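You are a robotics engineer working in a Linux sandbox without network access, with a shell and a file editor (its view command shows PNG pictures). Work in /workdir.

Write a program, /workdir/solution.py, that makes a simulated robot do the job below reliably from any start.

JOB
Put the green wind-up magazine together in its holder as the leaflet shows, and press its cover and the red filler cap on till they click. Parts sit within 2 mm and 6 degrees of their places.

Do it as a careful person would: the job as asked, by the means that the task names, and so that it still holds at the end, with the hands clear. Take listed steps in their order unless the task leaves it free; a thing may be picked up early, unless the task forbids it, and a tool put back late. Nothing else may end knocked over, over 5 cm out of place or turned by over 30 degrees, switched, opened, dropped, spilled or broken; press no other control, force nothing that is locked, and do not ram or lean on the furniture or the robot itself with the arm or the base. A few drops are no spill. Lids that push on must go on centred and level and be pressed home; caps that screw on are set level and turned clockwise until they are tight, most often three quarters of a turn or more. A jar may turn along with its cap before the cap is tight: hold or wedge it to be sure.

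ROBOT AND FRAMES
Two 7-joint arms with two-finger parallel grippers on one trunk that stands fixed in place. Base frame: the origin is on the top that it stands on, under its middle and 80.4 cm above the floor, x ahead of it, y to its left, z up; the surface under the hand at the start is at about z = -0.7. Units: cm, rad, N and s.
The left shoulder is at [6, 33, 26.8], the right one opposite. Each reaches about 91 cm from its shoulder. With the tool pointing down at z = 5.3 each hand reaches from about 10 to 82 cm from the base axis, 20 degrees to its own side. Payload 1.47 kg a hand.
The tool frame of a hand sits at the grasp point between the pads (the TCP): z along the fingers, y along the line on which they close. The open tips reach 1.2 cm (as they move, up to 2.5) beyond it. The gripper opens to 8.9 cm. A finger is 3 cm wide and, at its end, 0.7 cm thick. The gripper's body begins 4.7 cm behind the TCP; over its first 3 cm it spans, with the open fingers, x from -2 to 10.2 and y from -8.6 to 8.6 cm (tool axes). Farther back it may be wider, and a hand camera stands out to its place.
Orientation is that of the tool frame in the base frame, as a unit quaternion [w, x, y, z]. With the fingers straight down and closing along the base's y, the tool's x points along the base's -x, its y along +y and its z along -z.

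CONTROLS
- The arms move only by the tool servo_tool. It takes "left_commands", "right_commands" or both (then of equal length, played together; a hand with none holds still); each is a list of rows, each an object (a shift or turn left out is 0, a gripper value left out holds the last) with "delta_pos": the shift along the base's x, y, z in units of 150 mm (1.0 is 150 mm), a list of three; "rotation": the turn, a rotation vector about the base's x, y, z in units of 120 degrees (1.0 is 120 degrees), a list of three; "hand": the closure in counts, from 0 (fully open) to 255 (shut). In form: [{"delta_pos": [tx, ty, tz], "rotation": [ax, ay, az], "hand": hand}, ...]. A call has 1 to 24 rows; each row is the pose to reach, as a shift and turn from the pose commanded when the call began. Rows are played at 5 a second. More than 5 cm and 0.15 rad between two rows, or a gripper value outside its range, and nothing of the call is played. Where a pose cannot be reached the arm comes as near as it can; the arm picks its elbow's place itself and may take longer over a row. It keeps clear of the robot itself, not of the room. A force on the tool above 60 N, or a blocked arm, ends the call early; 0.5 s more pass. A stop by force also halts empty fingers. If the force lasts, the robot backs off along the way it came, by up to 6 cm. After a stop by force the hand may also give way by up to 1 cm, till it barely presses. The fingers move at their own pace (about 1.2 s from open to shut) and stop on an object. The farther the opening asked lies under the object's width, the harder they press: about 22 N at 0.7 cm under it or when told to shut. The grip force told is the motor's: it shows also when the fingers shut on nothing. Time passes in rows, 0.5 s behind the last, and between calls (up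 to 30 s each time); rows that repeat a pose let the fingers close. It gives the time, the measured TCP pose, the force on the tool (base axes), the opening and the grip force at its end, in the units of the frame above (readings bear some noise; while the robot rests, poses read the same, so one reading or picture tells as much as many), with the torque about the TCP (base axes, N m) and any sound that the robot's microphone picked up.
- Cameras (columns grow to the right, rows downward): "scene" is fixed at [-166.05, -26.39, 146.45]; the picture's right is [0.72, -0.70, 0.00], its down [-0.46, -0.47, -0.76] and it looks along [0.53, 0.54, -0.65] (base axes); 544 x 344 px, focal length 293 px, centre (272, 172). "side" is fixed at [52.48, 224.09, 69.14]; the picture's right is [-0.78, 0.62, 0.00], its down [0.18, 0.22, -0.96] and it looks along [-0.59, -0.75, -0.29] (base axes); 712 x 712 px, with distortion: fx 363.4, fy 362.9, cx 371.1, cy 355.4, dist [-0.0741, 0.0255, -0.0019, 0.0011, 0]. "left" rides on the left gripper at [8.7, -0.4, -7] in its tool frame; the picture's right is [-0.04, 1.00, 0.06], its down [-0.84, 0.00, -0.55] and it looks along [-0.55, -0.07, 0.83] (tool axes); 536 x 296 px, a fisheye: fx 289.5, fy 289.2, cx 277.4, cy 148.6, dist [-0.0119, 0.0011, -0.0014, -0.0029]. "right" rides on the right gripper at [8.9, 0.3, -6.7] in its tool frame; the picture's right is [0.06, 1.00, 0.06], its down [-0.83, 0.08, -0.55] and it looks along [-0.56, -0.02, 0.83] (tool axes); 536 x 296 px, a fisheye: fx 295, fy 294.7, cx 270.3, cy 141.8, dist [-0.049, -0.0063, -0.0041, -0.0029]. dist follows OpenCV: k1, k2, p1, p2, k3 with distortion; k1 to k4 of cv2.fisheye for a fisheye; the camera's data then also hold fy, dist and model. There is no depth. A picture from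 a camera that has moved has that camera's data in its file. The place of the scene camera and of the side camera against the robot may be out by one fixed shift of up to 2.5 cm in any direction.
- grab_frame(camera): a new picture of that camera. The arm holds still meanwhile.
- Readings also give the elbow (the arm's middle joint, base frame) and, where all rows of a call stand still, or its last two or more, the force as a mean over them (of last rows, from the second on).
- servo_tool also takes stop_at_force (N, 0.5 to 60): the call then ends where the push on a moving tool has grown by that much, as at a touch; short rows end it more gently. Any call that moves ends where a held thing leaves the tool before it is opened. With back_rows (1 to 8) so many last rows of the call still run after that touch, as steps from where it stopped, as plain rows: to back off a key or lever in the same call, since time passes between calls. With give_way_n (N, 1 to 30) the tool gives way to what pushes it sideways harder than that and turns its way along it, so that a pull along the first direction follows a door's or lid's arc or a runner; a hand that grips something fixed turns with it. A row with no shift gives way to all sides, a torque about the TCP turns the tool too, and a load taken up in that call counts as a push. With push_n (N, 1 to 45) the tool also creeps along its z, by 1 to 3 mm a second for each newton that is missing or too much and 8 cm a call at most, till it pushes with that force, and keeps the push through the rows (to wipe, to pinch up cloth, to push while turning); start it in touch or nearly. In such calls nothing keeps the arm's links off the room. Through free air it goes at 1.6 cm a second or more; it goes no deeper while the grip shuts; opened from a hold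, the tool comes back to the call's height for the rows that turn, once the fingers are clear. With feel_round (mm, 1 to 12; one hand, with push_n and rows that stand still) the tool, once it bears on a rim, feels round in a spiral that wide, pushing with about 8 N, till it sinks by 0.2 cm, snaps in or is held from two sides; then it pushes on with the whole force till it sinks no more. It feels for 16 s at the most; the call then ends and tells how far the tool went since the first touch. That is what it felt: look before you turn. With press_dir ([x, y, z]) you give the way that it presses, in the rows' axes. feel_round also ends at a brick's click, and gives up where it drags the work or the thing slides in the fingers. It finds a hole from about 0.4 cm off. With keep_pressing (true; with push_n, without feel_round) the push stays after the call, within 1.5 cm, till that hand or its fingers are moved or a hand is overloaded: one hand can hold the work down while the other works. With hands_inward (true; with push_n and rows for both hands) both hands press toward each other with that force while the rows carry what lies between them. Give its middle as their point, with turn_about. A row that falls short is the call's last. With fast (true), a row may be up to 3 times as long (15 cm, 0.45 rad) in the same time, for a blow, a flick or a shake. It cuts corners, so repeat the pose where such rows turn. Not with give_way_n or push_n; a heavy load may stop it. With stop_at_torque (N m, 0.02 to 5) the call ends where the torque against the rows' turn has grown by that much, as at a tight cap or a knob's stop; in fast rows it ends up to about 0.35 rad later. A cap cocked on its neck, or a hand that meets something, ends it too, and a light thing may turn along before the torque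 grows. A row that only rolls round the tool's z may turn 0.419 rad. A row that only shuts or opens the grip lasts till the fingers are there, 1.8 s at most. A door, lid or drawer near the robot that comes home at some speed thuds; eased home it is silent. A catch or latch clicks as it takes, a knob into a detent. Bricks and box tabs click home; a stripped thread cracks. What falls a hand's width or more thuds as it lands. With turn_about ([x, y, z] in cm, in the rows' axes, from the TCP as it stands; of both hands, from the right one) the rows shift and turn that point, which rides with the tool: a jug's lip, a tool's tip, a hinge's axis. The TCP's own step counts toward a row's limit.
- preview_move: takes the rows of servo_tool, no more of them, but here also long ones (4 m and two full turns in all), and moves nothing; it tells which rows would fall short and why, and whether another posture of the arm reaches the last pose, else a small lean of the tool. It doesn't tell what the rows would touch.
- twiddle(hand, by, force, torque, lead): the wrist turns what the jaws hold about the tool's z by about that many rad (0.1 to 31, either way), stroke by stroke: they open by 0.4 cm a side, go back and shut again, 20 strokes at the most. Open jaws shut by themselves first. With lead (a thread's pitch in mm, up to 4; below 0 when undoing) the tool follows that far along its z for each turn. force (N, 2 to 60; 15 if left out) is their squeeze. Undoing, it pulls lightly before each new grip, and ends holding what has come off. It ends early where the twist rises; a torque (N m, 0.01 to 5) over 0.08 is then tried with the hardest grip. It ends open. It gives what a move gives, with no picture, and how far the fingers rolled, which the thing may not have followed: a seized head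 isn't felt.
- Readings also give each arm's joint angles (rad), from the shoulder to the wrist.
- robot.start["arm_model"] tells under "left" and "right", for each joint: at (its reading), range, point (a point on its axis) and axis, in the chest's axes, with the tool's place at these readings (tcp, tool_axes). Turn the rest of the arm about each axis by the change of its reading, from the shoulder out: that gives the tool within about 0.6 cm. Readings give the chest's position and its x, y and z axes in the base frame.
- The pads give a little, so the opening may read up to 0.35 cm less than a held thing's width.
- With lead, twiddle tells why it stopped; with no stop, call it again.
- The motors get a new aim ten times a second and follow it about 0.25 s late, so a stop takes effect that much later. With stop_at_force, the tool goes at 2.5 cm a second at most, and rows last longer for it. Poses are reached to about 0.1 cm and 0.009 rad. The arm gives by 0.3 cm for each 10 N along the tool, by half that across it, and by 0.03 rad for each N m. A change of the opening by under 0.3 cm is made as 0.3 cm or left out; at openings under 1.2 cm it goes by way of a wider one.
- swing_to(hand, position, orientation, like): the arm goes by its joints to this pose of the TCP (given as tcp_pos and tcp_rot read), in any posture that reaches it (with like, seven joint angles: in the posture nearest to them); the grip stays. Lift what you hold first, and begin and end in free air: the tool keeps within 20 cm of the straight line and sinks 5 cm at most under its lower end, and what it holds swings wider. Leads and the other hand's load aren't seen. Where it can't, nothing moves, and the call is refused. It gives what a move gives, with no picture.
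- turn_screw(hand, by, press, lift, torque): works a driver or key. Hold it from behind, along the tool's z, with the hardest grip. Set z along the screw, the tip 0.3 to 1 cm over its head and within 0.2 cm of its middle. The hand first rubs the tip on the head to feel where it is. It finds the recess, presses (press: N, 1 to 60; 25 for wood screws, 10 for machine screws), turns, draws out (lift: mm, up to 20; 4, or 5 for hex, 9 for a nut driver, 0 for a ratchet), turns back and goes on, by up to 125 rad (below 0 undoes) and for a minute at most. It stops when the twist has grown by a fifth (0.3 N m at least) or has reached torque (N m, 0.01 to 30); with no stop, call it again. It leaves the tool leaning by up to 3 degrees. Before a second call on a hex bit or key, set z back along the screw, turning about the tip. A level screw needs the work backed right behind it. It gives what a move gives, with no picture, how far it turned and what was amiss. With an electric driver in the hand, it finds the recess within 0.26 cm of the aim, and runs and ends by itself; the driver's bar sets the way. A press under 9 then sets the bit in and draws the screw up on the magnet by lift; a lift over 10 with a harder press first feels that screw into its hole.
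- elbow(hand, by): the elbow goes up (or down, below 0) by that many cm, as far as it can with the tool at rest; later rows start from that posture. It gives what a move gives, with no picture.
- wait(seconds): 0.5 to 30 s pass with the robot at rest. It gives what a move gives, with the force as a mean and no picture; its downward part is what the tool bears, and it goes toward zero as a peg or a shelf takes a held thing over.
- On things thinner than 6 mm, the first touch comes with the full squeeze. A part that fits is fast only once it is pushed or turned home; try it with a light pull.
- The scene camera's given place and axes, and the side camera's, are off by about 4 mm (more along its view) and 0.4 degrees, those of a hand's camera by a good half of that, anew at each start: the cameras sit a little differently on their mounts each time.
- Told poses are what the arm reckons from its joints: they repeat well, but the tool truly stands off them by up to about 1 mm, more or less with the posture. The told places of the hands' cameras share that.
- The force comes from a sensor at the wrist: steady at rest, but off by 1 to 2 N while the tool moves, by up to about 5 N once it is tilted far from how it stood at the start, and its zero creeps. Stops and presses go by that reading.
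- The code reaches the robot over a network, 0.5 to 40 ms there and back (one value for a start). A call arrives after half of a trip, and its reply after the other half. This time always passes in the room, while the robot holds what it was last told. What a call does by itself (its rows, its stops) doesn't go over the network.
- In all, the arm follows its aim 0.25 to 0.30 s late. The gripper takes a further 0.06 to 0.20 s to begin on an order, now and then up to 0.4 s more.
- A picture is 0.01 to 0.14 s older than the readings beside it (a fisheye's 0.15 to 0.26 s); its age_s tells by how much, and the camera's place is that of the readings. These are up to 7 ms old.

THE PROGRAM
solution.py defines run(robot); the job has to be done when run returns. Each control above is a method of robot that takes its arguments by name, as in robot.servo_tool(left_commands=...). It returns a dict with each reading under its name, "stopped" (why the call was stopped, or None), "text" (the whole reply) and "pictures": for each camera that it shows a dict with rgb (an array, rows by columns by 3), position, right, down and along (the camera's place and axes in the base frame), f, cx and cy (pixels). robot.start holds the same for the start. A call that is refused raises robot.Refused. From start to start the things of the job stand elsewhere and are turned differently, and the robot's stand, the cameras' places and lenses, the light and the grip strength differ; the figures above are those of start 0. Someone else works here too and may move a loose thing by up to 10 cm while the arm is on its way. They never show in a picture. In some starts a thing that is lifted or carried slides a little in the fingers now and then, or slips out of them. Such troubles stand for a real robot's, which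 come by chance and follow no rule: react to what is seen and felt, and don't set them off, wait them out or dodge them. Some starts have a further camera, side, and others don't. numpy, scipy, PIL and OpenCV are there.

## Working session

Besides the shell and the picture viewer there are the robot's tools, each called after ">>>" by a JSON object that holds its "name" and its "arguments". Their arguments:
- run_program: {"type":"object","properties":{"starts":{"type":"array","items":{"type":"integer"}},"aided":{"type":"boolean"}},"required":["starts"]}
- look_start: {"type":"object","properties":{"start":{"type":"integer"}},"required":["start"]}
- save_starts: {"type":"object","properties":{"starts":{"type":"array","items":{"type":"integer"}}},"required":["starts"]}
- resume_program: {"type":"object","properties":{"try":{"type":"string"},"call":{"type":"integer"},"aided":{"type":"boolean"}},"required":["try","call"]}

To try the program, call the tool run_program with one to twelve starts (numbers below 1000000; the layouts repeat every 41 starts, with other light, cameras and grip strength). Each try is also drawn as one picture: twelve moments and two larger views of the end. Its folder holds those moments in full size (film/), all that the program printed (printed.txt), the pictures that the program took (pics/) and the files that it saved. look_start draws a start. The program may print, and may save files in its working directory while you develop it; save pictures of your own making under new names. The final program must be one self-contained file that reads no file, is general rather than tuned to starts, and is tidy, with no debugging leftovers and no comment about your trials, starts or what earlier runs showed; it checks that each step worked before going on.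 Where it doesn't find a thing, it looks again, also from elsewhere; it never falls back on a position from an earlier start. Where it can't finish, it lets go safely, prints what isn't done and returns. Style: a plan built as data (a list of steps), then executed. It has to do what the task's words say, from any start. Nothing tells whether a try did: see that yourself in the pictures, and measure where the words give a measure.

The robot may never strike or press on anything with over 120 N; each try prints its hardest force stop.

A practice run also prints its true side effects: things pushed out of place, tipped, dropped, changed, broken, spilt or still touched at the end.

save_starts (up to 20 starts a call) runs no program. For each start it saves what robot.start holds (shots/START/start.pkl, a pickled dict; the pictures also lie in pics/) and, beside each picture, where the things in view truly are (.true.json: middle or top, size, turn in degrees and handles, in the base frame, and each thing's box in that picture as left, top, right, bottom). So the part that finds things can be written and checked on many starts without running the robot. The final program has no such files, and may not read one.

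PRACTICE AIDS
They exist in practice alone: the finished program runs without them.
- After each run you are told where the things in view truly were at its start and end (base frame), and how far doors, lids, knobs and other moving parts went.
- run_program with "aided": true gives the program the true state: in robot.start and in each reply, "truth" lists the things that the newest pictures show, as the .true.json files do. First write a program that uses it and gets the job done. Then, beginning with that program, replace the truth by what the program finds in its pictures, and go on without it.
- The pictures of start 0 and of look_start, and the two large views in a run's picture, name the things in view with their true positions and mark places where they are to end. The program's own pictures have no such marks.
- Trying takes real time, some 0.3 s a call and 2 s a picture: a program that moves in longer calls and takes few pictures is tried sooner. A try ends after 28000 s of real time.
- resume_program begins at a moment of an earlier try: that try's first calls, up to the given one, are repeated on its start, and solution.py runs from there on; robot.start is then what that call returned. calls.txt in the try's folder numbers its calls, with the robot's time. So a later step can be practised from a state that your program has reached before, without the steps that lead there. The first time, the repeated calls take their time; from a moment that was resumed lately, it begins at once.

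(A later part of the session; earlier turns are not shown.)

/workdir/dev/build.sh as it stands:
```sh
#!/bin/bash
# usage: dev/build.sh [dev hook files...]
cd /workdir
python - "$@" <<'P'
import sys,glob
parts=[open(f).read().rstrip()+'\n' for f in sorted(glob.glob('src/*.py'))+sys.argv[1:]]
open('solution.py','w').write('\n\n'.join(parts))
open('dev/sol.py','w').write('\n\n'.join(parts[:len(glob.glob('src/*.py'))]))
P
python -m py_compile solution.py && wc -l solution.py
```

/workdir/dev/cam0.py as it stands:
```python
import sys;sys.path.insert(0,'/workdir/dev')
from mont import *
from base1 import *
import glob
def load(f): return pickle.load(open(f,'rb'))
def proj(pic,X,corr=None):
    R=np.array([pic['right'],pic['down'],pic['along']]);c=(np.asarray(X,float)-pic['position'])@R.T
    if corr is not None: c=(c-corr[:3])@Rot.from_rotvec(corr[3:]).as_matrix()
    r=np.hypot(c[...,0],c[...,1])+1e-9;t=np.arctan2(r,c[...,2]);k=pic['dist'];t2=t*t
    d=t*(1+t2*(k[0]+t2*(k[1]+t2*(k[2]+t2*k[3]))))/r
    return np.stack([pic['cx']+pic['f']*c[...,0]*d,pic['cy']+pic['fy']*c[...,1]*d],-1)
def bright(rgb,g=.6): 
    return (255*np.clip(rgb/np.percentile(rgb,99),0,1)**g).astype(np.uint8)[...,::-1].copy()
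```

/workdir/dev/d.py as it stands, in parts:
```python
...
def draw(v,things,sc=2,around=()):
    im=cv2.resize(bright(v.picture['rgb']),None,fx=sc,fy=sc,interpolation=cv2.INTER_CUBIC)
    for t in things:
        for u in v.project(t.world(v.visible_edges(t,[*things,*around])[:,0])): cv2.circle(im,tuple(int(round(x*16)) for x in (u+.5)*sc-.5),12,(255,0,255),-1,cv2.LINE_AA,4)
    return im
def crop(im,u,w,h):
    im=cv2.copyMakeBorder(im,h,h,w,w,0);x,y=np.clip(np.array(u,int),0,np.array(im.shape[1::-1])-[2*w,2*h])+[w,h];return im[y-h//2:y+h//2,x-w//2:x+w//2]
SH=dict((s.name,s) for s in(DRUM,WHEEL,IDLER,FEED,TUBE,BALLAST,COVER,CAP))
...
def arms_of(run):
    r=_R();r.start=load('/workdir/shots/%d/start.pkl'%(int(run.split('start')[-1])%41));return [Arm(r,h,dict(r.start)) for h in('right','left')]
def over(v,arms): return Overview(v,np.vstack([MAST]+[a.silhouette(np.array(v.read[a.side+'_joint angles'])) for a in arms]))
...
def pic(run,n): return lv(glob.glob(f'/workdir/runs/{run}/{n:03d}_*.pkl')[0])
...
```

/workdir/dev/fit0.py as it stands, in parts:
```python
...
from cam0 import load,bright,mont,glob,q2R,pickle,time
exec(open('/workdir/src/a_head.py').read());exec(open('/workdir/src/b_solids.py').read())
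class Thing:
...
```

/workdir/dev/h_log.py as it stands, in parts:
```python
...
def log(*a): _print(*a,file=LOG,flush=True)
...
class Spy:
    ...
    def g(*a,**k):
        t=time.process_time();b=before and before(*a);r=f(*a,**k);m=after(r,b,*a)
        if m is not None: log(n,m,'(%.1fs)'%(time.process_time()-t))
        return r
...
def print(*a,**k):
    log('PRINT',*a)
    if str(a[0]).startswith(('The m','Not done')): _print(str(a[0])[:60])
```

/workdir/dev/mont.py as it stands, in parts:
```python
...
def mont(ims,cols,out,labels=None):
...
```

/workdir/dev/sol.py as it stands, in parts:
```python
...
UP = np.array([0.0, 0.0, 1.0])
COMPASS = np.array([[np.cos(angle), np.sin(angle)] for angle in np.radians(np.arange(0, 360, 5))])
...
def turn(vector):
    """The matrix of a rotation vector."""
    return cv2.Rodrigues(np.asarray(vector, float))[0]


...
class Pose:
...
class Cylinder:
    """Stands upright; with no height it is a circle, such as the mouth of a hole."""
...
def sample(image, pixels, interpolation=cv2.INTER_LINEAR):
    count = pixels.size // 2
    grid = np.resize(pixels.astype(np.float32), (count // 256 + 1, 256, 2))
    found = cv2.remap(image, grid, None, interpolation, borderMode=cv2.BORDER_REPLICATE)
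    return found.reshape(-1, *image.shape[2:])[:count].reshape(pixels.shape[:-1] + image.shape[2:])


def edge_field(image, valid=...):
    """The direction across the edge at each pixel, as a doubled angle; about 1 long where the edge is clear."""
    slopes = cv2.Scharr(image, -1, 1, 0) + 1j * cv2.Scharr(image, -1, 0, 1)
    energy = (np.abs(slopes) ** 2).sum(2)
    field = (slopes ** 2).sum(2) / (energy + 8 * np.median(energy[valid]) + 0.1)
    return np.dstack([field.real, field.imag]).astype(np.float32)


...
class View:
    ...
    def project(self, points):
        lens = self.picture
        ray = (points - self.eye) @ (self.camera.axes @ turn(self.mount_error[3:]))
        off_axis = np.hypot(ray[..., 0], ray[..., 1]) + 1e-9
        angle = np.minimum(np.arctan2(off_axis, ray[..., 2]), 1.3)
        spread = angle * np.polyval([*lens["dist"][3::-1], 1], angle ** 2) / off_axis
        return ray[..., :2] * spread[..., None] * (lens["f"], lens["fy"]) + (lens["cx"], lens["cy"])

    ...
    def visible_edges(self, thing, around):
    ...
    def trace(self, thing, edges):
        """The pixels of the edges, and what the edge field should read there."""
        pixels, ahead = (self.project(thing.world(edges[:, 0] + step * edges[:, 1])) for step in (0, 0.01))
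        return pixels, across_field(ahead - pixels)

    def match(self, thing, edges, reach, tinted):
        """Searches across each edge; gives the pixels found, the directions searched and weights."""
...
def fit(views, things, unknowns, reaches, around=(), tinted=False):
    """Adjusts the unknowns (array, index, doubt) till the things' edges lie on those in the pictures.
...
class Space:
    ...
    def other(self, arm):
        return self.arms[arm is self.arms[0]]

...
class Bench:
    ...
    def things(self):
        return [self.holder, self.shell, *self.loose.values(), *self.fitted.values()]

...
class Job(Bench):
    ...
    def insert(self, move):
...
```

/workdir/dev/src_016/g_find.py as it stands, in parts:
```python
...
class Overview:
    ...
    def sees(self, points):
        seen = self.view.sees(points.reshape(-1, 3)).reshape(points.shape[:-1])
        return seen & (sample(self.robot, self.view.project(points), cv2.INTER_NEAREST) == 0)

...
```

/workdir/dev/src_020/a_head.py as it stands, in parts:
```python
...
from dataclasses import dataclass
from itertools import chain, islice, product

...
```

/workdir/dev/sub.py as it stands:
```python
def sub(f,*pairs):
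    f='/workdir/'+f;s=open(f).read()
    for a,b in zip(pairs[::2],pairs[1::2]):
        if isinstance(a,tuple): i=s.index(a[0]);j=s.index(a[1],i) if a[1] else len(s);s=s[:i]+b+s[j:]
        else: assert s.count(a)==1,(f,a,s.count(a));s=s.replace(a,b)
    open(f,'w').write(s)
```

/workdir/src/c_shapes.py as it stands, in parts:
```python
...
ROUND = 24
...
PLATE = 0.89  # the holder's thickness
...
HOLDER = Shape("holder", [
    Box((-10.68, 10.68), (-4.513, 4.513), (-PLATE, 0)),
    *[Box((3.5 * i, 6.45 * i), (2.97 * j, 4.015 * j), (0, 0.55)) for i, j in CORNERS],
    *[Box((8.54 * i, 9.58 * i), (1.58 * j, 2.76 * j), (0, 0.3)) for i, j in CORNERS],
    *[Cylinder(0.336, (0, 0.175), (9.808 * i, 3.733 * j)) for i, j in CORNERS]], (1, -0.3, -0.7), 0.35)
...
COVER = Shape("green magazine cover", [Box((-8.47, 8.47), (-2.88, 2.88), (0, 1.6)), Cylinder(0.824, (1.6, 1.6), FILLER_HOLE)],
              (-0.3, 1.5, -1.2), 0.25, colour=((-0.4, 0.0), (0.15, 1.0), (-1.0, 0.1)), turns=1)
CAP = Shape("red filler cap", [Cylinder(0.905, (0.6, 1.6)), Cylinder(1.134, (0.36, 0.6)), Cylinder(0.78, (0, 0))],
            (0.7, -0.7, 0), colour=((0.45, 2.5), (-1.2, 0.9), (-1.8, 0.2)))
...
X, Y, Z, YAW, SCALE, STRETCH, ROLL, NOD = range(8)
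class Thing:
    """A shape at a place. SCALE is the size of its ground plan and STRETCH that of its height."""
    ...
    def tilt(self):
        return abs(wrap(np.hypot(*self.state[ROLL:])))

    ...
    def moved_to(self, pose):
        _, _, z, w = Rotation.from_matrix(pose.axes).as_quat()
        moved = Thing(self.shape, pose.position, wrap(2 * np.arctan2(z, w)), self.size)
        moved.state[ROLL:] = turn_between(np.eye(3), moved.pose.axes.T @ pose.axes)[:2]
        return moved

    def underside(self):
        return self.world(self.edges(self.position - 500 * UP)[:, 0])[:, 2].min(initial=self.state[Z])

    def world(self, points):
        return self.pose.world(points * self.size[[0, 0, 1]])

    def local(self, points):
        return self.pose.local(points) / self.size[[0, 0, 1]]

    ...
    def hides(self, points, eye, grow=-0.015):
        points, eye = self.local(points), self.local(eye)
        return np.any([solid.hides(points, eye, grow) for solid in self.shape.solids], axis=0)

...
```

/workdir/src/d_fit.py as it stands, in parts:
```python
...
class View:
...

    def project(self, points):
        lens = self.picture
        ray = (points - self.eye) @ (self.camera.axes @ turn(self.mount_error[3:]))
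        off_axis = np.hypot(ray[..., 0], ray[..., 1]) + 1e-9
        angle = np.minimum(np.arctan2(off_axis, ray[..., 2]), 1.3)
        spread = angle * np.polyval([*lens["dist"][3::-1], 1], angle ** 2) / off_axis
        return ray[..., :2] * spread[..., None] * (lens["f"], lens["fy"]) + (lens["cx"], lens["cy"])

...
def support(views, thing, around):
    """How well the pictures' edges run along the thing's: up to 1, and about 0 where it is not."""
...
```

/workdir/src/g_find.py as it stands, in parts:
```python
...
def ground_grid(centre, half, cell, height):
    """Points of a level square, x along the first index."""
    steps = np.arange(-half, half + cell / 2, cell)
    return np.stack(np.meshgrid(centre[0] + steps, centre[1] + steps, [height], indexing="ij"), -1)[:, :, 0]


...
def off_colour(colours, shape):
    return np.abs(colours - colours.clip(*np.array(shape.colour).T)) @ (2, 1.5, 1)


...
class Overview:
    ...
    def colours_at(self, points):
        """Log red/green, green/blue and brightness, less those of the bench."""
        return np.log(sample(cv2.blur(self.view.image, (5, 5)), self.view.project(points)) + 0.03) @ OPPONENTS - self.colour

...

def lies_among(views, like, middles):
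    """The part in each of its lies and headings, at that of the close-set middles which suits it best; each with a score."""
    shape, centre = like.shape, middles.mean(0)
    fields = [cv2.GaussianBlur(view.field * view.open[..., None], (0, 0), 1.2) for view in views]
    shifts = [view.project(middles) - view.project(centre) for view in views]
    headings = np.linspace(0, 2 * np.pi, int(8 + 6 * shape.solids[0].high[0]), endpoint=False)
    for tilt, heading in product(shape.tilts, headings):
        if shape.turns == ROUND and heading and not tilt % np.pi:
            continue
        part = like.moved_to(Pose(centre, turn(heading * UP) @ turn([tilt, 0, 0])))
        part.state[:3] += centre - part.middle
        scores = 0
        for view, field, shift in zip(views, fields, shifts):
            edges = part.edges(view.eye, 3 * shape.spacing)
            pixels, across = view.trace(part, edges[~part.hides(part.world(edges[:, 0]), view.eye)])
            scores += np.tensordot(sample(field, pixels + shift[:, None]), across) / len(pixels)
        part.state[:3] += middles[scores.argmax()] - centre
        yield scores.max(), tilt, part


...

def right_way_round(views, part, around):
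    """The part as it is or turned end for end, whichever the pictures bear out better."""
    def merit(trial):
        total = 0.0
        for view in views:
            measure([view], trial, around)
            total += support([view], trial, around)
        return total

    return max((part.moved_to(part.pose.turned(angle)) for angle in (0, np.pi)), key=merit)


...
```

```bash
cd /workdir && dev/dr 022_start190 "" "" 700
```

```text
== spring drum #87|mv left F 3.0 p-0.48 |mv left T 3.6 p0.00 |DROP spring drum holder|! the is not in the fingers.|bl 2v 0.39 tilt 3 z 0.8 -0.13,-0.08,0.44 TILT 35|bl 5v 0.32 tilt 178 z 0.5 0.07,-0.07,0.81 TILT 35|mv left F 1.0 p0.81 RIGHTING|! the fingers could not close on the spring drum.|bl 2v 0.51 tilt 30 z -0.1 -0.04,-0.14,0.45 TILT 35|bl 5v 0.35 tilt 177 z 0.4 0.09,-0.12,0.78 TILT 35|mv left F 0.4 p-0.61 RIGHTING|! the is not where it was seen.|bl 2v 0.37 tilt 11 z 0.4 0.01,0.04,0.46 TILT 35|bl 5v 0.41 tilt 24 z 0.2 -0.01,-0.09,0.32 TILT 35|mv left F 2.8 p0.25 |! the fingers could not close on the spring drum.|bl 2v 0.52 tilt 30 z -0.0 -0.03,-0.05,0.28 TILT 33|bl 5v 0.43 tilt 24 z 0.1
== winding wheel #269|mv left T 3.3 p0.00 |! there is no way to carry the winding wheel.|mv left T 3.3 p0.00 |RESULT 0.02,-0.04,0.02|
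== idler gear #337|mv left T 3.4 p0.00 |DROP idler gear bench|! the is not in the fingers.|bl 2v 0.69 tilt 2 z 0.3 -0.04,-0.07,-0.39|bl 5v 0.64 tilt 1 z 0.0 -0.03,0.01,-0.06|mv left T 3.5 p0.01 |RESULT 0.08,0.15,0.02|
== feed gear #416|mv left T 1.9 p0.00 |DROP feed gear bench|! the is not in the fingers.|bl 2v 0.61 tilt 2 z 0.5 -0.12,-0.08,-0.53|bl 5v 0.57 tilt 1 z -0.0 0.00,-0.11,-0.01|mv left T 3.4 p-0.01 |RESULT 0.03,0.05,0.02|
== orange feed tube #492|mv left T 3.2 p0.00 |DROP orange feed tube bench|! the is not in the fingers.|bl 2v 0.70 tilt 89 z 1.0 -0.04,0.02,-0.98 yaw -0 TILT 90|bl 4v 0.71 tilt 89 z 0.2 0.01,-0.07,-0.30 yaw 2 TILT 90|! no hand has room to take the orange feed tube.|bl 2v 0.71 tilt 88 z 0.6 0.10,-0.06,-0.84 yaw -4 TILT 90|bl 3v 0.78 tilt 90 z 0.2 0.11,-0.02,-0.18 yaw 0 TILT 90|! no hand has room to take the orange feed tube.|bl 2v 0.72 tilt 89 z 0.7 0.11,-0.07,-0.82 yaw -2 TILT 90|bl 3v 0.78 tilt 90 z 0.1 0.12,-0.02,-0.15 yaw 1 TILT 90|! no hand has room to take the orange feed tube.|bl 2v 0.73 tilt 89 z -0.1 0.14,0.00,-0.14 yaw -5 TILT 90|bl 3v 0.70 tilt 95 z 0.5 0.04,-0.04,-0.64 yaw 2 TILT 9
== ballast weight #576|mv left T 3.6 p0.00 |! there is no way to carry the ballast weight.|mv left T 3.6 p0.00 |RESULT -0.02,0.08,0.01 yaw 0|
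== cover on #640|mv left F 2.5 p0.00 |mv left T 2.8 p0.00 |! the fingers could not close on the green magazine cover.|bl 2v 0.48 tilt 1 z -0.1 -0.04,-0.03,-0.01 yaw -0|bl 5v 0.51 tilt 0 z -0.0 -0.03,-0.01,-0.02 yaw 0|mv left T 2.8 p0.00 |! the fingers could not close on the green magazine cover.|bl 2v 0.57 tilt 1 z -0.1 -0.02,-0.01,-0.08 yaw -0|bl 5v 0.55 tilt 0 z -0.0 -0.03,-0.00,-0.01 yaw 0|mv right T 2.8 p-0.00 |! the fingers could not close on the green magazine cover.|bl 2v 0.78 tilt 2 z -0.2 0.05,-0.10,-0.18 yaw 0|bl 5v 0.76 tilt 0 z 0.0 0.05,-0.06,-0.06 yaw 0|mv right T 2.8 p-0.00 |! the fingers could not close on the green magazine cover.|bl 2v 0.80 tilt 1 z -0.1 0.05,-0.08,-0.04 yaw
== filler cap in #901|mv left T 3.1 p0.00 |DROP red filler cap bench|! the is not in the fingers.|bl 2v 0.61 tilt 6 z 0.4 0.04,-0.09,-0.27 TILT 100|bl 5v 0.47 tilt 5 z -0.1 0.11,-0.13,0.20 TILT 100|mv left T 2.0 p0.00 |! the fingers could not close on the red filler cap.|bl 2v 0.58 tilt 4 z -0.4 0.04,-0.18,0.52 TILT 100|bl 5v 0.44 tilt 4 z -0.3 0.00,-0.07,0.42 TILT 100|mv left T 2.2 p0.00 |! the fingers could not close on the red filler cap.|bl 2v 0.57 tilt 4 z -0.3 0.03,-0.09,0.42 TILT 100|bl 5v 0.45 tilt 4 z 0.0 0.09,-0.03,0.13 TILT 100|mv left T 2.1 p0.00 |! the fingers could not close on the red filler cap.|bl 2v 0.60 tilt 6 z -0.4 0.09,-0.27,0.51 TILT 100|bl 5v 0.46 tilt 5 z -0.1 0.08,-
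```

```bash
cd /workdir/dev
cat t37.py; python - <<'P'
from d import *
import re
L=open('/workdir/runs/022_start190/log.txt').read().split('\n')
i=[k for k,l in enumerate(L) if l.startswith('best_lie') and 'TILT 100' in l][0]
n=int(re.findall(r'pic (\d+)_','\n'.join(L[:i]))[-1]);print(n,pic('022_start190',n).T['red filler cap'])
P
```

```text
"""t37.py RUN name n n n : best_lie on those pictures"""
from d import *
def test(run,key,ns,show=True):
    A=arms_of(run);V=[pic(run,n) for n in ns];O=[over(v,A) for v in V];v=V[-1];name=[k for k in SH if key in k][0];h=v.things['holder'];level=h.world(-PLATE*UP)[2];T=v.T[name]
    last=Thing(SH[name],np.array(T['centre'])+[2,-3,0],0,h.size);around=[t for k,t in v.things.items() if k!=name]
    M=np.vstack([ground_grid(last.position,11,.3,level+z).reshape(-1,3) for z in np.arange(.6,5,.35)]);M=M[np.all(abs(h.local(M)[:,:2])<HOLDER.solids[0].high[:2],axis=1)|(M[:,2]<level+1.9)]
    for k in sorted({min(2,len(O)),len(O)}):
        t=time.process_time();m,p=best_lie(O[:k],last,M,around);print(run,key,k,'%.2f'%m,'tilt %.0f/%d'%(np.degrees(p.tilt),T['tilt']),T['centre']-p.middle,'%.0fs'%(time.process_time()-t))
    return [crop(draw(w,[p],3,around),w.project(np.array(T['centre']))*3,220,200) for w in V[-3:]]
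if __name__=='__main__':
    ims=[]
    for a in sys.argv[1:]:
        a=a.split(',');ims+=test(a[0],a[1],range(int(a[2]),int(a[3])+1))
    mont(ims,6,'/workdir/dev/c.png',['']*len(ims))
173 {'name': 'red filler cap', 'centre': [43.8, -10.3, 0.6], 'size': [2.4, 2.4, 1.8], 'yaw': 56.0, 'tilt': 100, 'foot_top_z': [-1.1, 2.4]}
```

```bash
cd /workdir/dev && cat > cases.py <<'P'
"""examine cases from logs"""
from d import *
import re
def cases(pat='02[2-9]',per=1):
    out=[('019_start95','winding wheel',list(range(39,44))),('020_start135','spring drum',list(range(37,42)))];seen={}
    for run in sorted(glob.glob(f'/workdir/runs/{pat}_start*')):
        n=0;name=None;r=run.split('/')[-1]
        for l in open(run+'/log.txt'):
            m=re.search(r' pic (\d+)_(\w+)',l)
            if m: n=int(m[1]);tag=m[2]
            m=re.match(r'best_lie ([3-9])v',l)
            if m:
                name=[k for k in SH if k.replace(' gear','').endswith(tag)][0];t=pic(r,n).T[name];key=(r,name,tuple(np.round(t['centre'])),t['tilt']//10)
                seen[key]=seen.get(key,0)+1
                if seen[key]<=per: out.append((r,name,list(range(n-int(m[1])+1,n+1))))
    return out
def setup(case):
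    run,name,ns=case;A=arms_of(run);V=[pic(run,n) for n in ns];O=[over(v,A) for v in V];v=V[-1];h=v.things['holder']
    return O,h,v.T[name],[t for k,t in v.things.items() if k!=name]
if __name__=='__main__':
    C=cases();pickle.dump(C,open('cases.p','wb'));ims=[];L=[]
    for i,c in enumerate(C):
        V=[pic(c[0],n) for n in c[2][-3:]];T=V[-1].T[c[1]]
        print(i,c[0][-3:],c[1].split()[-2:][0],T['tilt'],end='; ')
        if T['tilt']>10:
            ims+=[crop(draw(w,[],2),w.project(np.array(T['centre']))*2,150,130) for w in V];L+=[f'{i}:{T["tilt"]}','','']
    mont(ims,9,'c.png',L)
P
OMP_NUM_THREADS=1 python cases.py
```

```text
0 t95 winding 125; 1 135 spring 102; 2 182 spring 52; 3 182 spring 101; 4 182 spring 0; 5 182 winding 180; 6 182 winding 124; 7 182 winding 0; 8 182 idler 180; 9 182 idler 103; 10 182 idler 0; 11 182 feed 106; 12 182 feed 0; 13 182 feed 180; 14 182 ballast 0; 15 182 magazine 33; 16 182 magazine 1; 17 182 filler 180; 18 182 filler 101; 19 182 filler 88; 20 185 spring 21; 21 185 winding 0; 22 185 idler 0; 23 185 feed 0; 24 185 ballast 0; 25 185 magazine 33; 26 185 magazine 33; 27 185 filler 0; 28 187 spring 0; 29 187 winding 0; 30 187 idler 102; 31 187 idler 102; 32 187 idler 0; 33 187 feed 180; 34 187 feed 106; 35 190 spring 35; 36 190 idler 0; 37 190 feed 0; 38 190 feed 90; 39 190 magazine 0; 40 190 filler 100; 
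```

View /workdir/dev/c.png

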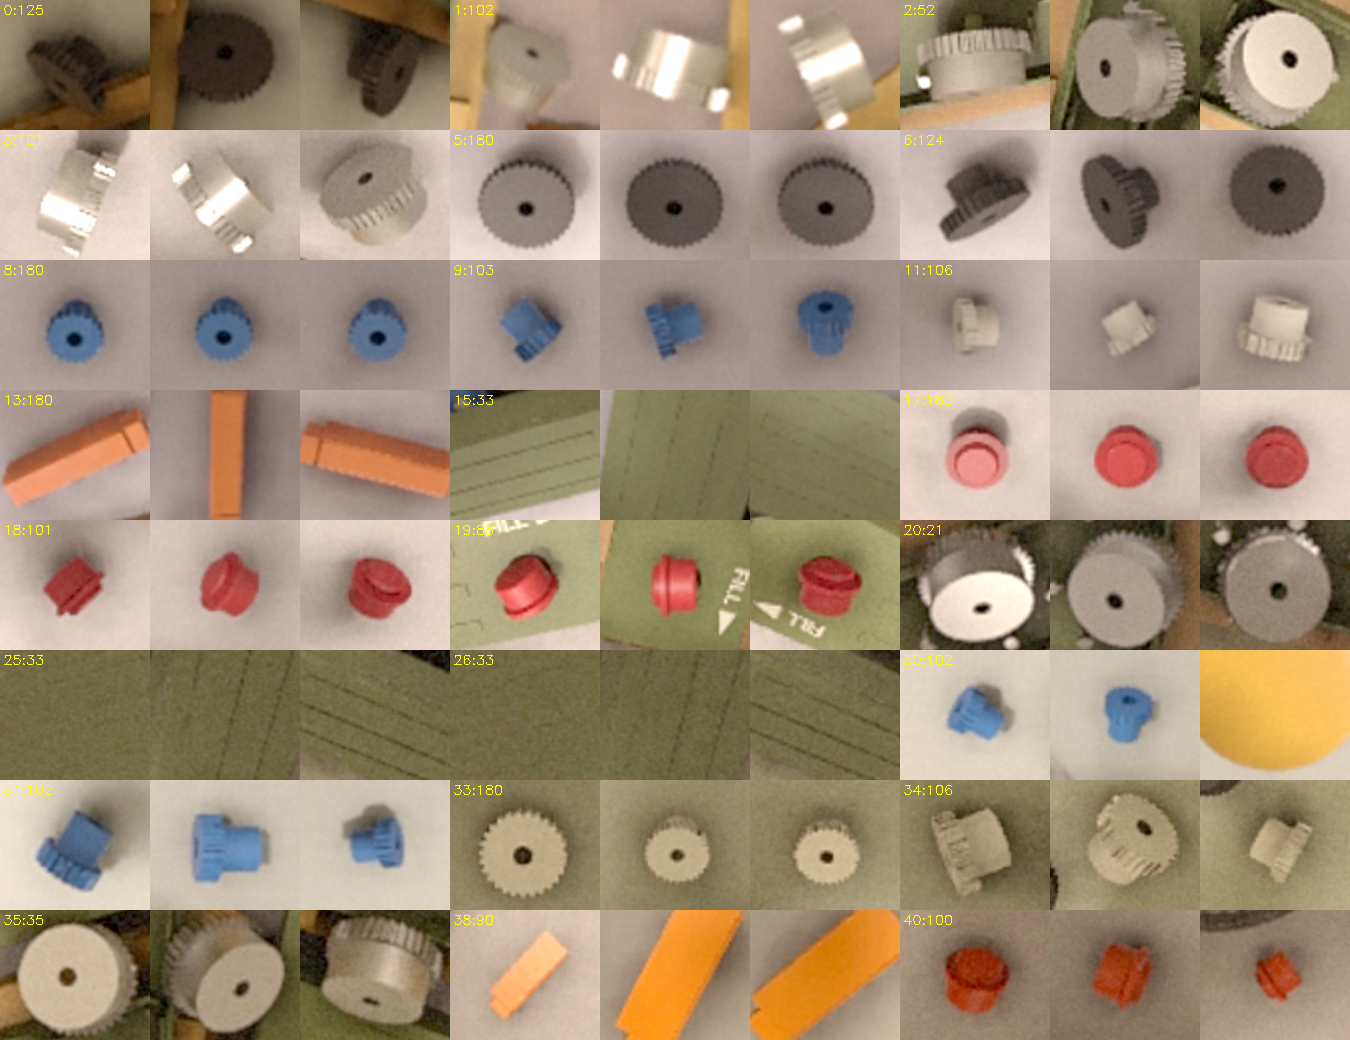

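```bash
cd /workdir/dev && cat sub.py && python - <<'P'
import os;os.chdir('/workdir')
import sys;sys.path.insert(0,'dev')
from sub import sub
sub('src/c_shapes.py','Cylinder(0.78, (0, 0))]','Cylinder(0.78, (0, 0.36))]')
sub('src/g_find.py',('def lies_among(','def right_way_round('),'''def lies_among(views, like, middles, tilts, level=None):
    """The part in each tilt and heading, at that of the close-set middles which suits it best; each with a score.

    With a `level`, it rests at that height.
    """
    shape, centre = like.shape, middles.mean(0)
    fields = [cv2.GaussianBlur(view.field * view.open[..., None], (0, 0), 1.2) for view in views]
    shifts = [view.project(middles) - view.project(centre) for view in views]
    headings = np.linspace(0, 2 * np.pi, int(8 + 6 * shape.solids[0].high[0]), endpoint=False)
    for tilt, heading in product(tilts, headings):
        if shape.turns == ROUND and heading and not tilt % np.pi:
            continue
        part = like.moved_to(Pose(centre, turn(heading * UP) @ turn([tilt, 0, 0])))
        part.state[:3] += centre - part.middle
        if level is not None:
            part.state[Z] += level - part.underside()
        scores = 0
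        for view, field, shift in zip(views, fields, shifts):
            edges = part.edges(view.eye, 2 * shape.spacing)
            pixels, across = view.trace(part, edges[~part.hides(part.world(edges[:, 0]), view.eye)])
            scores += np.tensordot(sample(field, pixels + shift[:, None]), across) / len(pixels)
        part.state[:3] += middles[scores.argmax()] - centre
        yield scores.max(), part


def likely_middles(overviews, shape, middles, around):
    """Those middles at which most pictures show the part's colour and no bare bench, in small clusters."""
    votes = np.zeros(len(middles))
    for overview in overviews:
        view = overview.view
        wrong = (off_colour(overview.colours_at(middles), shape) > 0.25) | (sample(overview.bare, view.project(middles)) > 0)
        votes += np.where(wrong, -1.5, 1) * (view.sees(middles) & ~np.any([other.hides(middles, view.eye, 0.3) for other in around], axis=0))
    middles = middles[votes > 0]
    tiles = middles[:, :2] // 5
    return [middles[(tiles == tile).all(1)] for tile in np.unique(tiles, axis=0)]


def all_lies(overviews, like, holder, around):
    views, shape, level = [overview.view for overview in overviews], like.shape, holder.world(-PLATE * UP)[2]
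    flat = ground_grid(like.position, 13, 0.25, level + 0.9).reshape(-1, 3)
    raised = np.vstack([ground_grid(like.position, 11, 0.35, level + height).reshape(-1, 3) for height in np.arange(1.1, 5, 0.35)])
    raised = raised[np.all(abs(holder.local(raised)[:, :2]) < HOLDER.solids[0].high[:2] + 1.5, axis=1)]
    found = []
    any_tilts = (0, 0.5, -0.5) if shape is COVER else np.pi / 6 * np.arange(12 if shape.turns == 1 else 7)
    for middles, tilts, rest in ((flat, shape.tilts, level), (raised, any_tilts, None)):
        guesses = [guess for cluster in likely_middles(overviews, shape, middles, around) for guess in lies_among(views, like, cluster, tilts, rest)]
        for score, part in sorted(guesses, key=lambda guess: -guess[0])[:16]:
            unknowns = part.free(0.3, X, Y) + part.free(0.2, YAW) * (shape.turns < ROUND or 0.1 < part.tilt < 3)
            unknowns += part.free(0.04, Z) if rest is not None else part.free(0.3, Z) + part.free(0.2, ROLL, NOD)
            share = fit(views, [part], unknowns, (6, 4, 3, 2, 1.5), around)
            found.append((score / len(views), share, rest is None, part))
    return found


def right_way_round(''')
P
cat > t42.py <<'P'
from cases import *
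from multiprocessing import Pool
C=load('cases.p')
def job(i):
    O,h,T,around=setup(C[i]);V=[o.view for o in O];sh=SH[C[i][1]];t=time.process_time();level=h.world(-PLATE*UP)[2]
    last=Thing(sh,np.array(T['centre'])+np.r_[COMPASS[i*13%72]*4,0],0,h.size);R=[]
    for sc,share,free,p in all_lies(O,last,h,around):
        F=[]
        for v in V:
            e=v.visible_edges(p,around)
            if not len(e): continue
            px,ac=v.trace(p,e);vote=(sample(v.field,px)*ac).sum(1);q,across,w=v.match(p,e,2,False);miss=((q-px)*across).sum(1)
            F.append(np.c_[vote,w,miss,e[:,2].any(1),np.full(len(e),np.linalg.norm(v.eye-p.middle))])
        R.append(dict(sc=sc,share=share,free=free,state=p.state,F=np.vstack(F+[np.zeros((0,5))]),under=p.underside()-level,dt=np.degrees(p.tilt)-T['tilt'],tilt=np.degrees(p.tilt),dp=np.linalg.norm(T['centre']-p.middle)))
    return R,T['tilt'],time.process_time()-t
if __name__=='__main__':
    pickle.dump(Pool(2).map(job,range(len(C)),1),open('t42.p','wb'))
P
cat > t43.py <<'P'
from d import *
C=load('cases.p');D=load('t42.p')
def ok(r,c): return r['dp']<.45 and (abs(r['dt'])<12 or c[1].startswith('bal') and abs(abs(r['dt'])-180)<12)
def ev(f,show=False):
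    n=0;L=[]
    for i,(c,(R,tilt,t)) in enumerate(zip(C,D)):
        b=max(R,key=f,default=None);g=[f(r) for r in R if ok(r,c)];w=[r for r in R if not ok(r,c)];w=max(w,key=f,default=None);n+=bool(b and ok(b,c))
        if not g or w and f(w)>max(g)-.03: L.append('%d%s%d %s/%s'%(i,c[1][:3],tilt,'%.2f'%max(g) if g else '-',w and '%.2f(%s%.0f,d%.1f,u%.1f)'%(f(w),'F'*w['free'],w['tilt'],w['dp'],w['under'])))
    print(n,'of',len(C),*(L if show else []),sep=' ')
sup=lambda r:r['F'][:,0].sum()/(len(r['F'])+5)
pen=lambda r:.05*r['free']+max(0,-r['under']-.15)
if __name__=='__main__':
    print('time',np.round([d[2] for d in D]).max())
    ev(lambda r:sup(r)-pen(r),1);ev(lambda r:r['share']-pen(r),1)
P
./build.sh h 2>/dev/null; ./build.sh dev/h_log.py; export OMP_NUM_THREADS=1 OPENBLAS_NUM_THREADS=1; time python t42.py && python t43.py
```

```text
def sub(f,*pairs):
    f='/workdir/'+f;s=open(f).read()
    for a,b in zip(pairs[::2],pairs[1::2]):
        if isinstance(a,tuple): i=s.index(a[0]);j=s.index(a[1],i) if a[1] else len(s);s=s[:i]+b+s[j:]
        else: assert s.count(a)==1,(f,a,s.count(a));s=s.replace(a,b)
    open(f,'w').write(s)
1932 solution.py  File "solution.py", line 982
    def right_way_round(def right_way_round(views, part, around):
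                        ^^^
SyntaxError: invalid syntax
Traceback (most recent call last):
  File "/workdir/dev/t42.py", line 1, in <module>
    from cases import *
  File "/workdir/dev/cases.py", line 2, in <module>
    from d import *
  File "/workdir/dev/d.py", line 3, in <module>
    import sol
  File "/workdir/dev/sol.py", line 982
    def right_way_round(def right_way_round(views, part, around):
                        ^^^
SyntaxError: invalid syntax

real	0m0.290s
user	0m0.263s
sys	0m0.024s
```

```bash
cd /workdir/dev; sed -i 's/def right_way_round(def right_way_round(/def right_way_round(/' ../src/g_find.py; ./build.sh; export OMP_NUM_THREADS=1 OPENBLAS_NUM_THREADS=1; time python t42.py 2>&1 | tail -5 && python t43.py
```

```text
1851 solution.py
    return self._map_async(func, iterable, mapstar, chunksize).get()
           ~~~~~~~~~~~~~~~~~~~~~~~~~~~~~~~~~~~~~~~~~~~~~~~~~~~~~~~^^
    raise self._value
TypeError: can't multiply sequence by non-int of type 'numpy.bool'
real	1m31.905s
user	2m52.572s
sys	0m8.591s
Traceback (most recent call last):
  File "/workdir/dev/t43.py", line 2, in <module>
    C=load('cases.p');D=load('t42.p')
                        ~~~~^^^^^^^^^
  File "/workdir/dev/cam0.py", line 5, in load
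    def load(f): return pickle.load(open(f,'rb'))
                                    ~~~~^^^^^^^^
FileNotFoundError: [Errno 2] No such file or directory: 't42.p'
```

```bash
cd /workdir/dev && sed -i 's/return abs(wrap(np.hypot(\*self.state\[ROLL:\])))/return float(abs(wrap(np.hypot(*self.state[ROLL:]))))/' ../src/c_shapes.py; ./build.sh; export OMP_NUM_THREADS=1 OPENBLAS_NUM_THREADS=1; time python t42.py 2>&1 | tail -5 && python t43.py
```

```text
1851 solution.py
time 25.0
35 of 41 0win125 -/0.22(124,d0.8,u-0.0) 1spr102 -/0.27(180,d11.6,u-0.0) 3spr101 -/0.27(0,d11.5,u-0.0) 13ora180 0.73/0.72(0,d0.1,u-0.1) 17red180 0.74/0.71(0,d0.1,u0.0) 18red101 0.40/0.58(0,d0.2,u0.0) 19red88 -/0.45(F5,d0.1,u3.4) 40red100 0.32/0.45(0,d0.3,u-0.0)
37 of 41 0win125 -/0.33(124,d0.8,u-0.0) 1spr102 -/0.20(180,d1.0,u0.0) 3spr101 -/0.27(102,d4.6,u0.0) 13ora180 0.67/0.64(0,d0.1,u-0.1) 14bal0 0.51/0.49(F77,d14.5,u0.1) 19red88 -/0.34(F24,d0.4,u2.9)
real	2m26.356s
user	4m37.169s
sys	0m11.173s
```

```bash
cd /workdir/dev && cat > t44.py <<'P'
from cases import *
from t43 import C,D,ok,sup
ims=[];L=[]
for a in sys.argv[1:]:
    i=abs(int(a));O,h,T,around=setup(C[i]);R=D[i][0];sh=SH[C[i][1]]
    r=max(R,key=sup) if a[0]=='-' else min(R,key=lambda r:r['dp']+abs(r['dt'])/30-r['share']);p=Thing(sh,[0,0,0]);p.state=r['state'];c=np.array([T['centre']])
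    print(i,'off',np.array([off_colour(o.colours_at(c),sh)[0] for o in O]),'bare',[int(sample(o.bare,o.view.project(c))[0]) for o in O],T['size'],h.size)
    ims+=[crop(draw(o.view,[p],4,around),o.view.project(c[0])*4,220,200) for o in O[-3:]];L+=['%d t%.0f s%.2f'%(i,r['tilt'],sup(r)),'','']
mont(ims,6,'c.png',L)
P
OMP_NUM_THREADS=1 python t44.py 18 -18 40 0 1 3
```

```text
18 off [0. 0. 0. 0. 0.] bare [0, 0, 0, 0, 0] [2.2, 2.2, 1.5] [0.98 0.93]
18 off [0. 0. 0. 0. 0.] bare [0, 0, 0, 0, 0] [2.2, 2.2, 1.5] [0.98 0.93]
40 off [0.   0.   0.11 0.39 0.  ] bare [0, 0, 0, 0, 0] [2.4, 2.4, 1.8] [1.06 1.11]
0 off [0.36 0.19 0.1  0.25 0.26] bare [0, 0, 0, 0, 0] [3.2, 3.2, 1.7] [0.96 0.91]
1 off [0.04 0.02 0.   0.33 0.4 ] bare [0, 0, 0, 0, 0] [3.7, 3.7, 1.8] [0.99 0.95]
3 off [0. 0. 0. 0. 0.] bare [0, 0, 0, 0, 0] [3.7, 3.7, 1.8] [0.98 0.93]
```

View /workdir/dev/c.png

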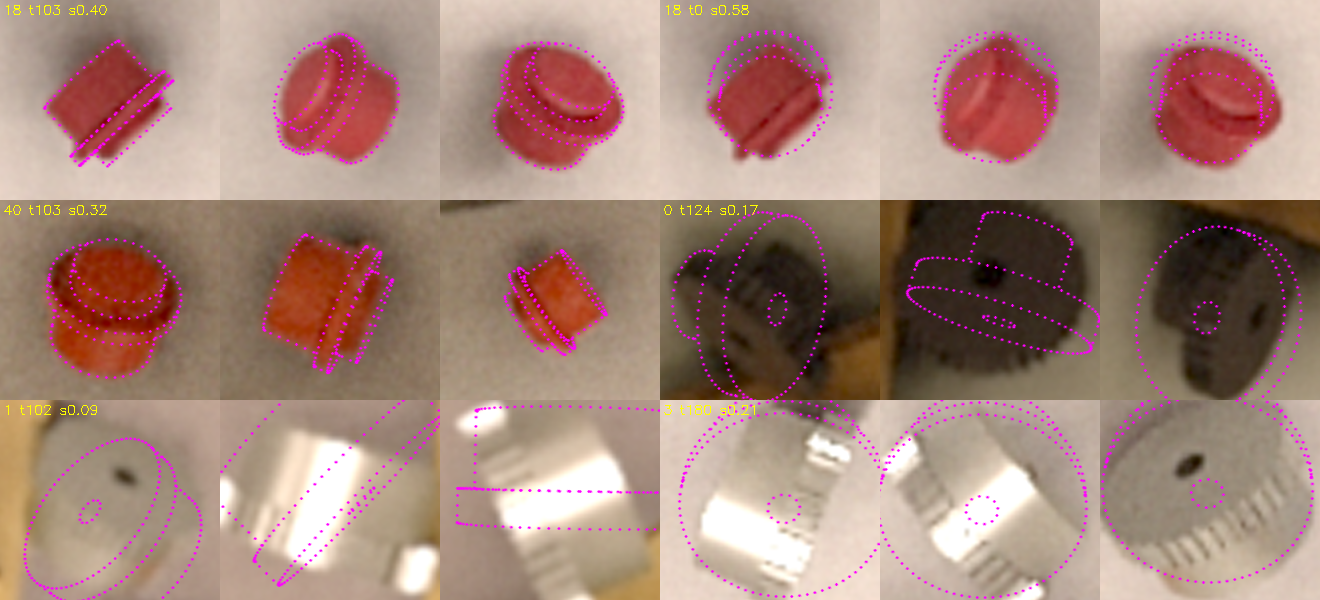

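```bash
cd /workdir/dev && python - <<'P'
from sub import sub
sub('src/g_find.py','''    fields = [cv2.GaussianBlur(view.field * view.open[..., None], (0, 0), 1.2) for view in views]
''','''    fields = [view.crisp for view in views]
''','int(8 + 6 * shape.solids[0].high[0])','int(10 + 7 * max(solid.high[0] for solid in shape.solids))','shape) > 0.25)','shape) > 0.45)',
'''    found = []
    any_tilts''','''    found = []
    import os
    FL, CS = float(os.environ['FL']), float(os.environ['CS'])
    for view in views:
        f = edge_field(np.log(view.image + 0.3) * FL) * view.open[..., None]
        view.crisp = cv2.GaussianBlur(f, (0, 0), 1.2) - CS * cv2.GaussianBlur(f, (0, 0), 4)
    any_tilts''')
P
./build.sh; export OMP_NUM_THREADS=1 OPENBLAS_NUM_THREADS=1; sed -i 's/ev(lambda r:sup(r)-pen(r),1);//' t43.py; FL=1 CS=.8 python t42.py 2>&1 | tail -5 && python t43.py; cp t42.p t42a.p; FL=.4 CS=0 python t42.py 2>&1 | tail -5 && python t43.py
```

```text
1856 solution.py
time 33.0
40 of 41 13ora180 0.67/0.64(0,d0.1,u-0.1) 14bal0 0.51/0.50(F110,d14.4,u1.0) 19red88 -/0.34(F25,d0.4,u2.9)
time 26.0
39 of 41 1spr102 -/0.22(F119,d8.7,u0.8) 13ora180 0.67/0.64(0,d0.1,u-0.1) 14bal0 0.51/0.50(F110,d14.4,u1.0) 19red88 -/0.34(F25,d0.4,u2.9)
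```

```bash
cd /workdir/dev && python - <<'P'
from sub import sub
sub('src/g_find.py',('def lies_among(','def right_way_round('),'''def likely_middles(overviews, shape, middles, around):
    """Those middles at which most pictures show the part's colour and no bare bench, in small clusters."""
    votes = np.zeros(len(middles))
    for overview in overviews:
        view = overview.view
        wrong = (off_colour(overview.colours_at(middles), shape) > 0.45) | (sample(overview.bare, view.project(middles)) > 0)
        hidden = np.any([other.hides(middles, view.eye, 0.3) for other in around], axis=0)
        votes += np.where(wrong, -1.5, 1) * (view.sees(middles) & ~hidden)
    middles = middles[votes > 0]
    tiles = middles[:, :2] // 5
    return [middles[(tiles == tile).all(1)] for tile in np.unique(tiles, axis=0)]


def lies_among(views, like, middles, tilt, level):
    """The part at that tilt in each heading, at that of the close-set middles which suits it best; each with a score.

    With a `level`, it rests at that height.
    """
    shape, centre = like.shape, middles.mean(0)
    shifts = [view.project(middles) - view.project(centre) for view in views]
    count = 1 if shape.turns == ROUND and not tilt % np.pi else int(10 + 7 * max(solid.high[0] for solid in shape.solids))
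    for heading in 2 * np.pi * np.arange(count) / count:
        part = like.moved_to(Pose(centre, turn(heading * UP) @ turn([tilt, 0, 0])))
        part.state[:3] += centre - part.middle
        if level is not None:
            part.state[Z] += level - part.underside()
        scores = 0
        for view, shift in zip(views, shifts):
            edges = part.edges(view.eye, 2 * shape.spacing)
            pixels, across = view.trace(part, edges[~part.hides(part.world(edges[:, 0]), view.eye)])
            scores += np.tensordot(sample(view.crisp_field, pixels + shift[:, None]), across) / len(pixels)
        part.state[:3] += middles[scores.argmax()] - centre
        yield scores.max(), part


def fitted_lies(overviews, like, middles, tilts, around, level=None):
    """For each tilt, the part in its likeliest few poses near these middles, fitted to the pictures."""
    views, shape = [overview.view for overview in overviews], like.shape
    clusters = likely_middles(overviews, shape, middles, around)
    for tilt in tilts:
        guesses = [guess for cluster in clusters for guess in lies_among(views, like, cluster, tilt, level)]
        for _, part in sorted(guesses, key=lambda guess: -guess[0])[:5]:
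            unknowns = part.free(0.3, X, Y) + part.free(0.2, YAW) * (shape.turns < ROUND or bool(tilt % np.pi))
            unknowns += part.free(0.3, Z) + part.free(0.2, ROLL, NOD) if level is None else part.free(0.04, Z)
            part.merit = fit(views, [part], unknowns, (6, 4, 3, 2, 1.5), around)
            part.merit -= 0.4 * np.median([off_colour(overview.colours_at(part.middle), shape) for overview in overviews])
            yield part


def all_lies(overviews, like, holder, around):
    """The part as the pictures bear it out best near where `like` is: lying on the bench, or leaning on the holder."""
    shape, level = like.shape, holder.world(-PLATE * UP)[2]
    flat = ground_grid(like.position, 13, 0.25, level + 0.9).reshape(-1, 3)
    parts = list(fitted_lies(overviews, like, flat, shape.tilts, around, level))
    raised = np.vstack([ground_grid(like.position, 11, 0.35, level + z).reshape(-1, 3) for z in np.arange(1.1, 5, 0.35)])
    raised = raised[np.all(abs(holder.local(raised)[:, :2]) < HOLDER.solids[0].high[:2] + 1.5, axis=1)]
    tilts = np.pi / 6 * (np.arange(-1, 2) if shape is COVER else np.arange(12 if shape.turns == 1 else 7))
    for part in fitted_lies(overviews, like, raised, tilts, around):
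        part.merit -= 0.05 + max(0, level - 0.15 - part.underside())
        part.isfree = 1
        parts.append(part)
    return parts


''')
sub('src/d_fit.py','''    def project(self, points):''','''    @cached_property
    def crisp_field(self):
        """The edge field for a coarse search, with the broad slopes of shadows taken out."""
        field = self.field * self.open[..., None]
        return cv2.GaussianBlur(field, (0, 0), 1.2) - 0.8 * cv2.GaussianBlur(field, (0, 0), 4)

    def project(self, points):''')
sub('src/a_head.py','from itertools','from functools import cached_property\nfrom itertools')
P
cat > t42.py <<'P'
from cases import *
from multiprocessing import Pool
C=load('cases.p')
def job(i):
    O,h,T,around=setup(C[i]);V=[o.view for o in O];sh=SH[C[i][1]];t=time.process_time();level=h.world(-PLATE*UP)[2]
    last=Thing(sh,np.array(T['centre'])+np.r_[COMPASS[i*13%72]*4,0],0,h.size);R=[]
    for p in all_lies(O[:int(os.environ.get('NV',9))],last,h,around):
        R.append(dict(share=p.merit,sup=support(V,p,around),free=getattr(p,'isfree',0),state=p.state,under=p.underside()-level,dt=np.degrees(p.tilt)-T['tilt'],tilt=np.degrees(p.tilt),dp=np.linalg.norm(T['centre']-p.middle)))
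    return R,T['tilt'],time.process_time()-t
if __name__=='__main__':
    pickle.dump(Pool(2).map(job,range(len(C)),1),open('t42.p','wb'))
P
python - <<'P'
s=open('t43.py').read();s=s[:s.index('sup=lambda')]+'''sup=lambda r:r['share']
if __name__=='__main__':
    print('time',np.round([d[2] for d in D]).max());ev(sup,1)
    print('true',np.sort([max([sup(r) for r in R if ok(r,c)],default=0) for c,(R,_,_) in zip(C,D)])[:14])
    print('far',np.sort([max([sup(r) for r in R if r['dp']>2.5],default=0) for c,(R,_,_) in zip(C,D)])[-14:])
'''
open('t43.py','w').write(s)
P
./build.sh; export OMP_NUM_THREADS=1 OPENBLAS_NUM_THREADS=1; python t42.py 2>&1 | tail -5 && python t43.py
```

```text
1868 solution.py
time 25.0
41 of 41 13ora180 0.67/0.64(0,d0.1,u-0.1)
true [0.39 0.45 0.47 0.51 0.51 0.52 0.53 0.55 0.56 0.56 0.57 0.58 0.58 0.58]
far [0.35 0.35 0.35 0.35 0.35 0.36 0.38 0.39 0.39 0.41 0.42 0.43 0.44 0.44]
```

```bash
cd /workdir/dev && export OMP_NUM_THREADS=1 OPENBLAS_NUM_THREADS=1; python - <<'P'
from t43 import *
for i,(c,(R,tl,_)) in enumerate(zip(C,D)):
    w=max([r for r in R if r['dp']>2.5],key=sup,default=None);g=max([r for r in R if ok(r,c)],key=sup)
    if w and sup(w)>.34: print('far',i,c[1][:4],'%.2f s%.2f F%d'%(sup(w),w['sup'],w['free']),end='; ')
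    if sup(g)<.53: print('TRUE',i,c[1][:4],'%.2f s%.2f F%d'%(sup(g),g['sup'],g['free']),end='; ')
P
cp t42.p t42a.p; NV=2 python t42.py 2>&1 | tail -5 && python t43.py
```

```text
far 0 wind 0.35 s0.50 F1; TRUE 1 spri 0.39 s0.25 F0; far 11 feed 0.35 s0.36 F0; TRUE 11 feed 0.45 s0.39 F0; far 12 feed 0.34 s0.34 F0; far 13 oran 0.39 s0.38 F1; far 14 ball 0.43 s0.41 F1; TRUE 14 ball 0.51 s0.55 F0; far 15 gree 0.41 s0.37 F1; far 16 gree 0.39 s0.37 F1; far 21 wind 0.35 s0.33 F0; TRUE 24 ball 0.51 s0.42 F0; far 25 gree 0.36 s0.24 F1; far 29 wind 0.44 s0.29 F1; TRUE 30 idle 0.52 s0.40 F0; far 33 feed 0.38 s0.30 F0; far 34 feed 0.35 s0.29 F0; far 37 feed 0.35 s0.18 F0; far 38 oran 0.42 s0.35 F1; far 39 gree 0.44 s0.37 F0; TRUE 40 red  0.47 s0.32 F0; time 13.0
30 of 41 2spr52 0.50/0.52(F165,d1.6,u0.2) 4spr0 0.48/0.60(102,d13.5,u-0.0) 7win0 0.53/0.52(180,d0.1,u-0.0) 13ora180 0.54/0.58(F161,d11.8,u0.9) 14bal0 0.48/0.65(F113,d14.3,u1.3) 17red180 0.58/0.59(0,d0.1,u0.0) 18red101 -/0.45(0,d0.3,u0.0) 19red88 -/0.42(F152,d0.6,u2.7) 20spr21 0.59/0.65(F171,d1.1,u0.4) 23ora0 0.71/0.69(180,d0.1,u0.0) 28spr0 0.30/0.52(F175,d1.0,u1.0) 35spr35 -/0.58(F31,d0.5,u-0.1) 40red100 0.45/0.46(0,d0.3,u-0.0)
true [0.   0.   0.   0.3  0.39 0.42 0.45 0.47 0.48 0.48 0.48 0.5  0.5  0.53]
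far [0.42 0.43 0.43 0.43 0.45 0.45 0.45 0.5  0.51 0.53 0.58 0.58 0.6  0.65]
```

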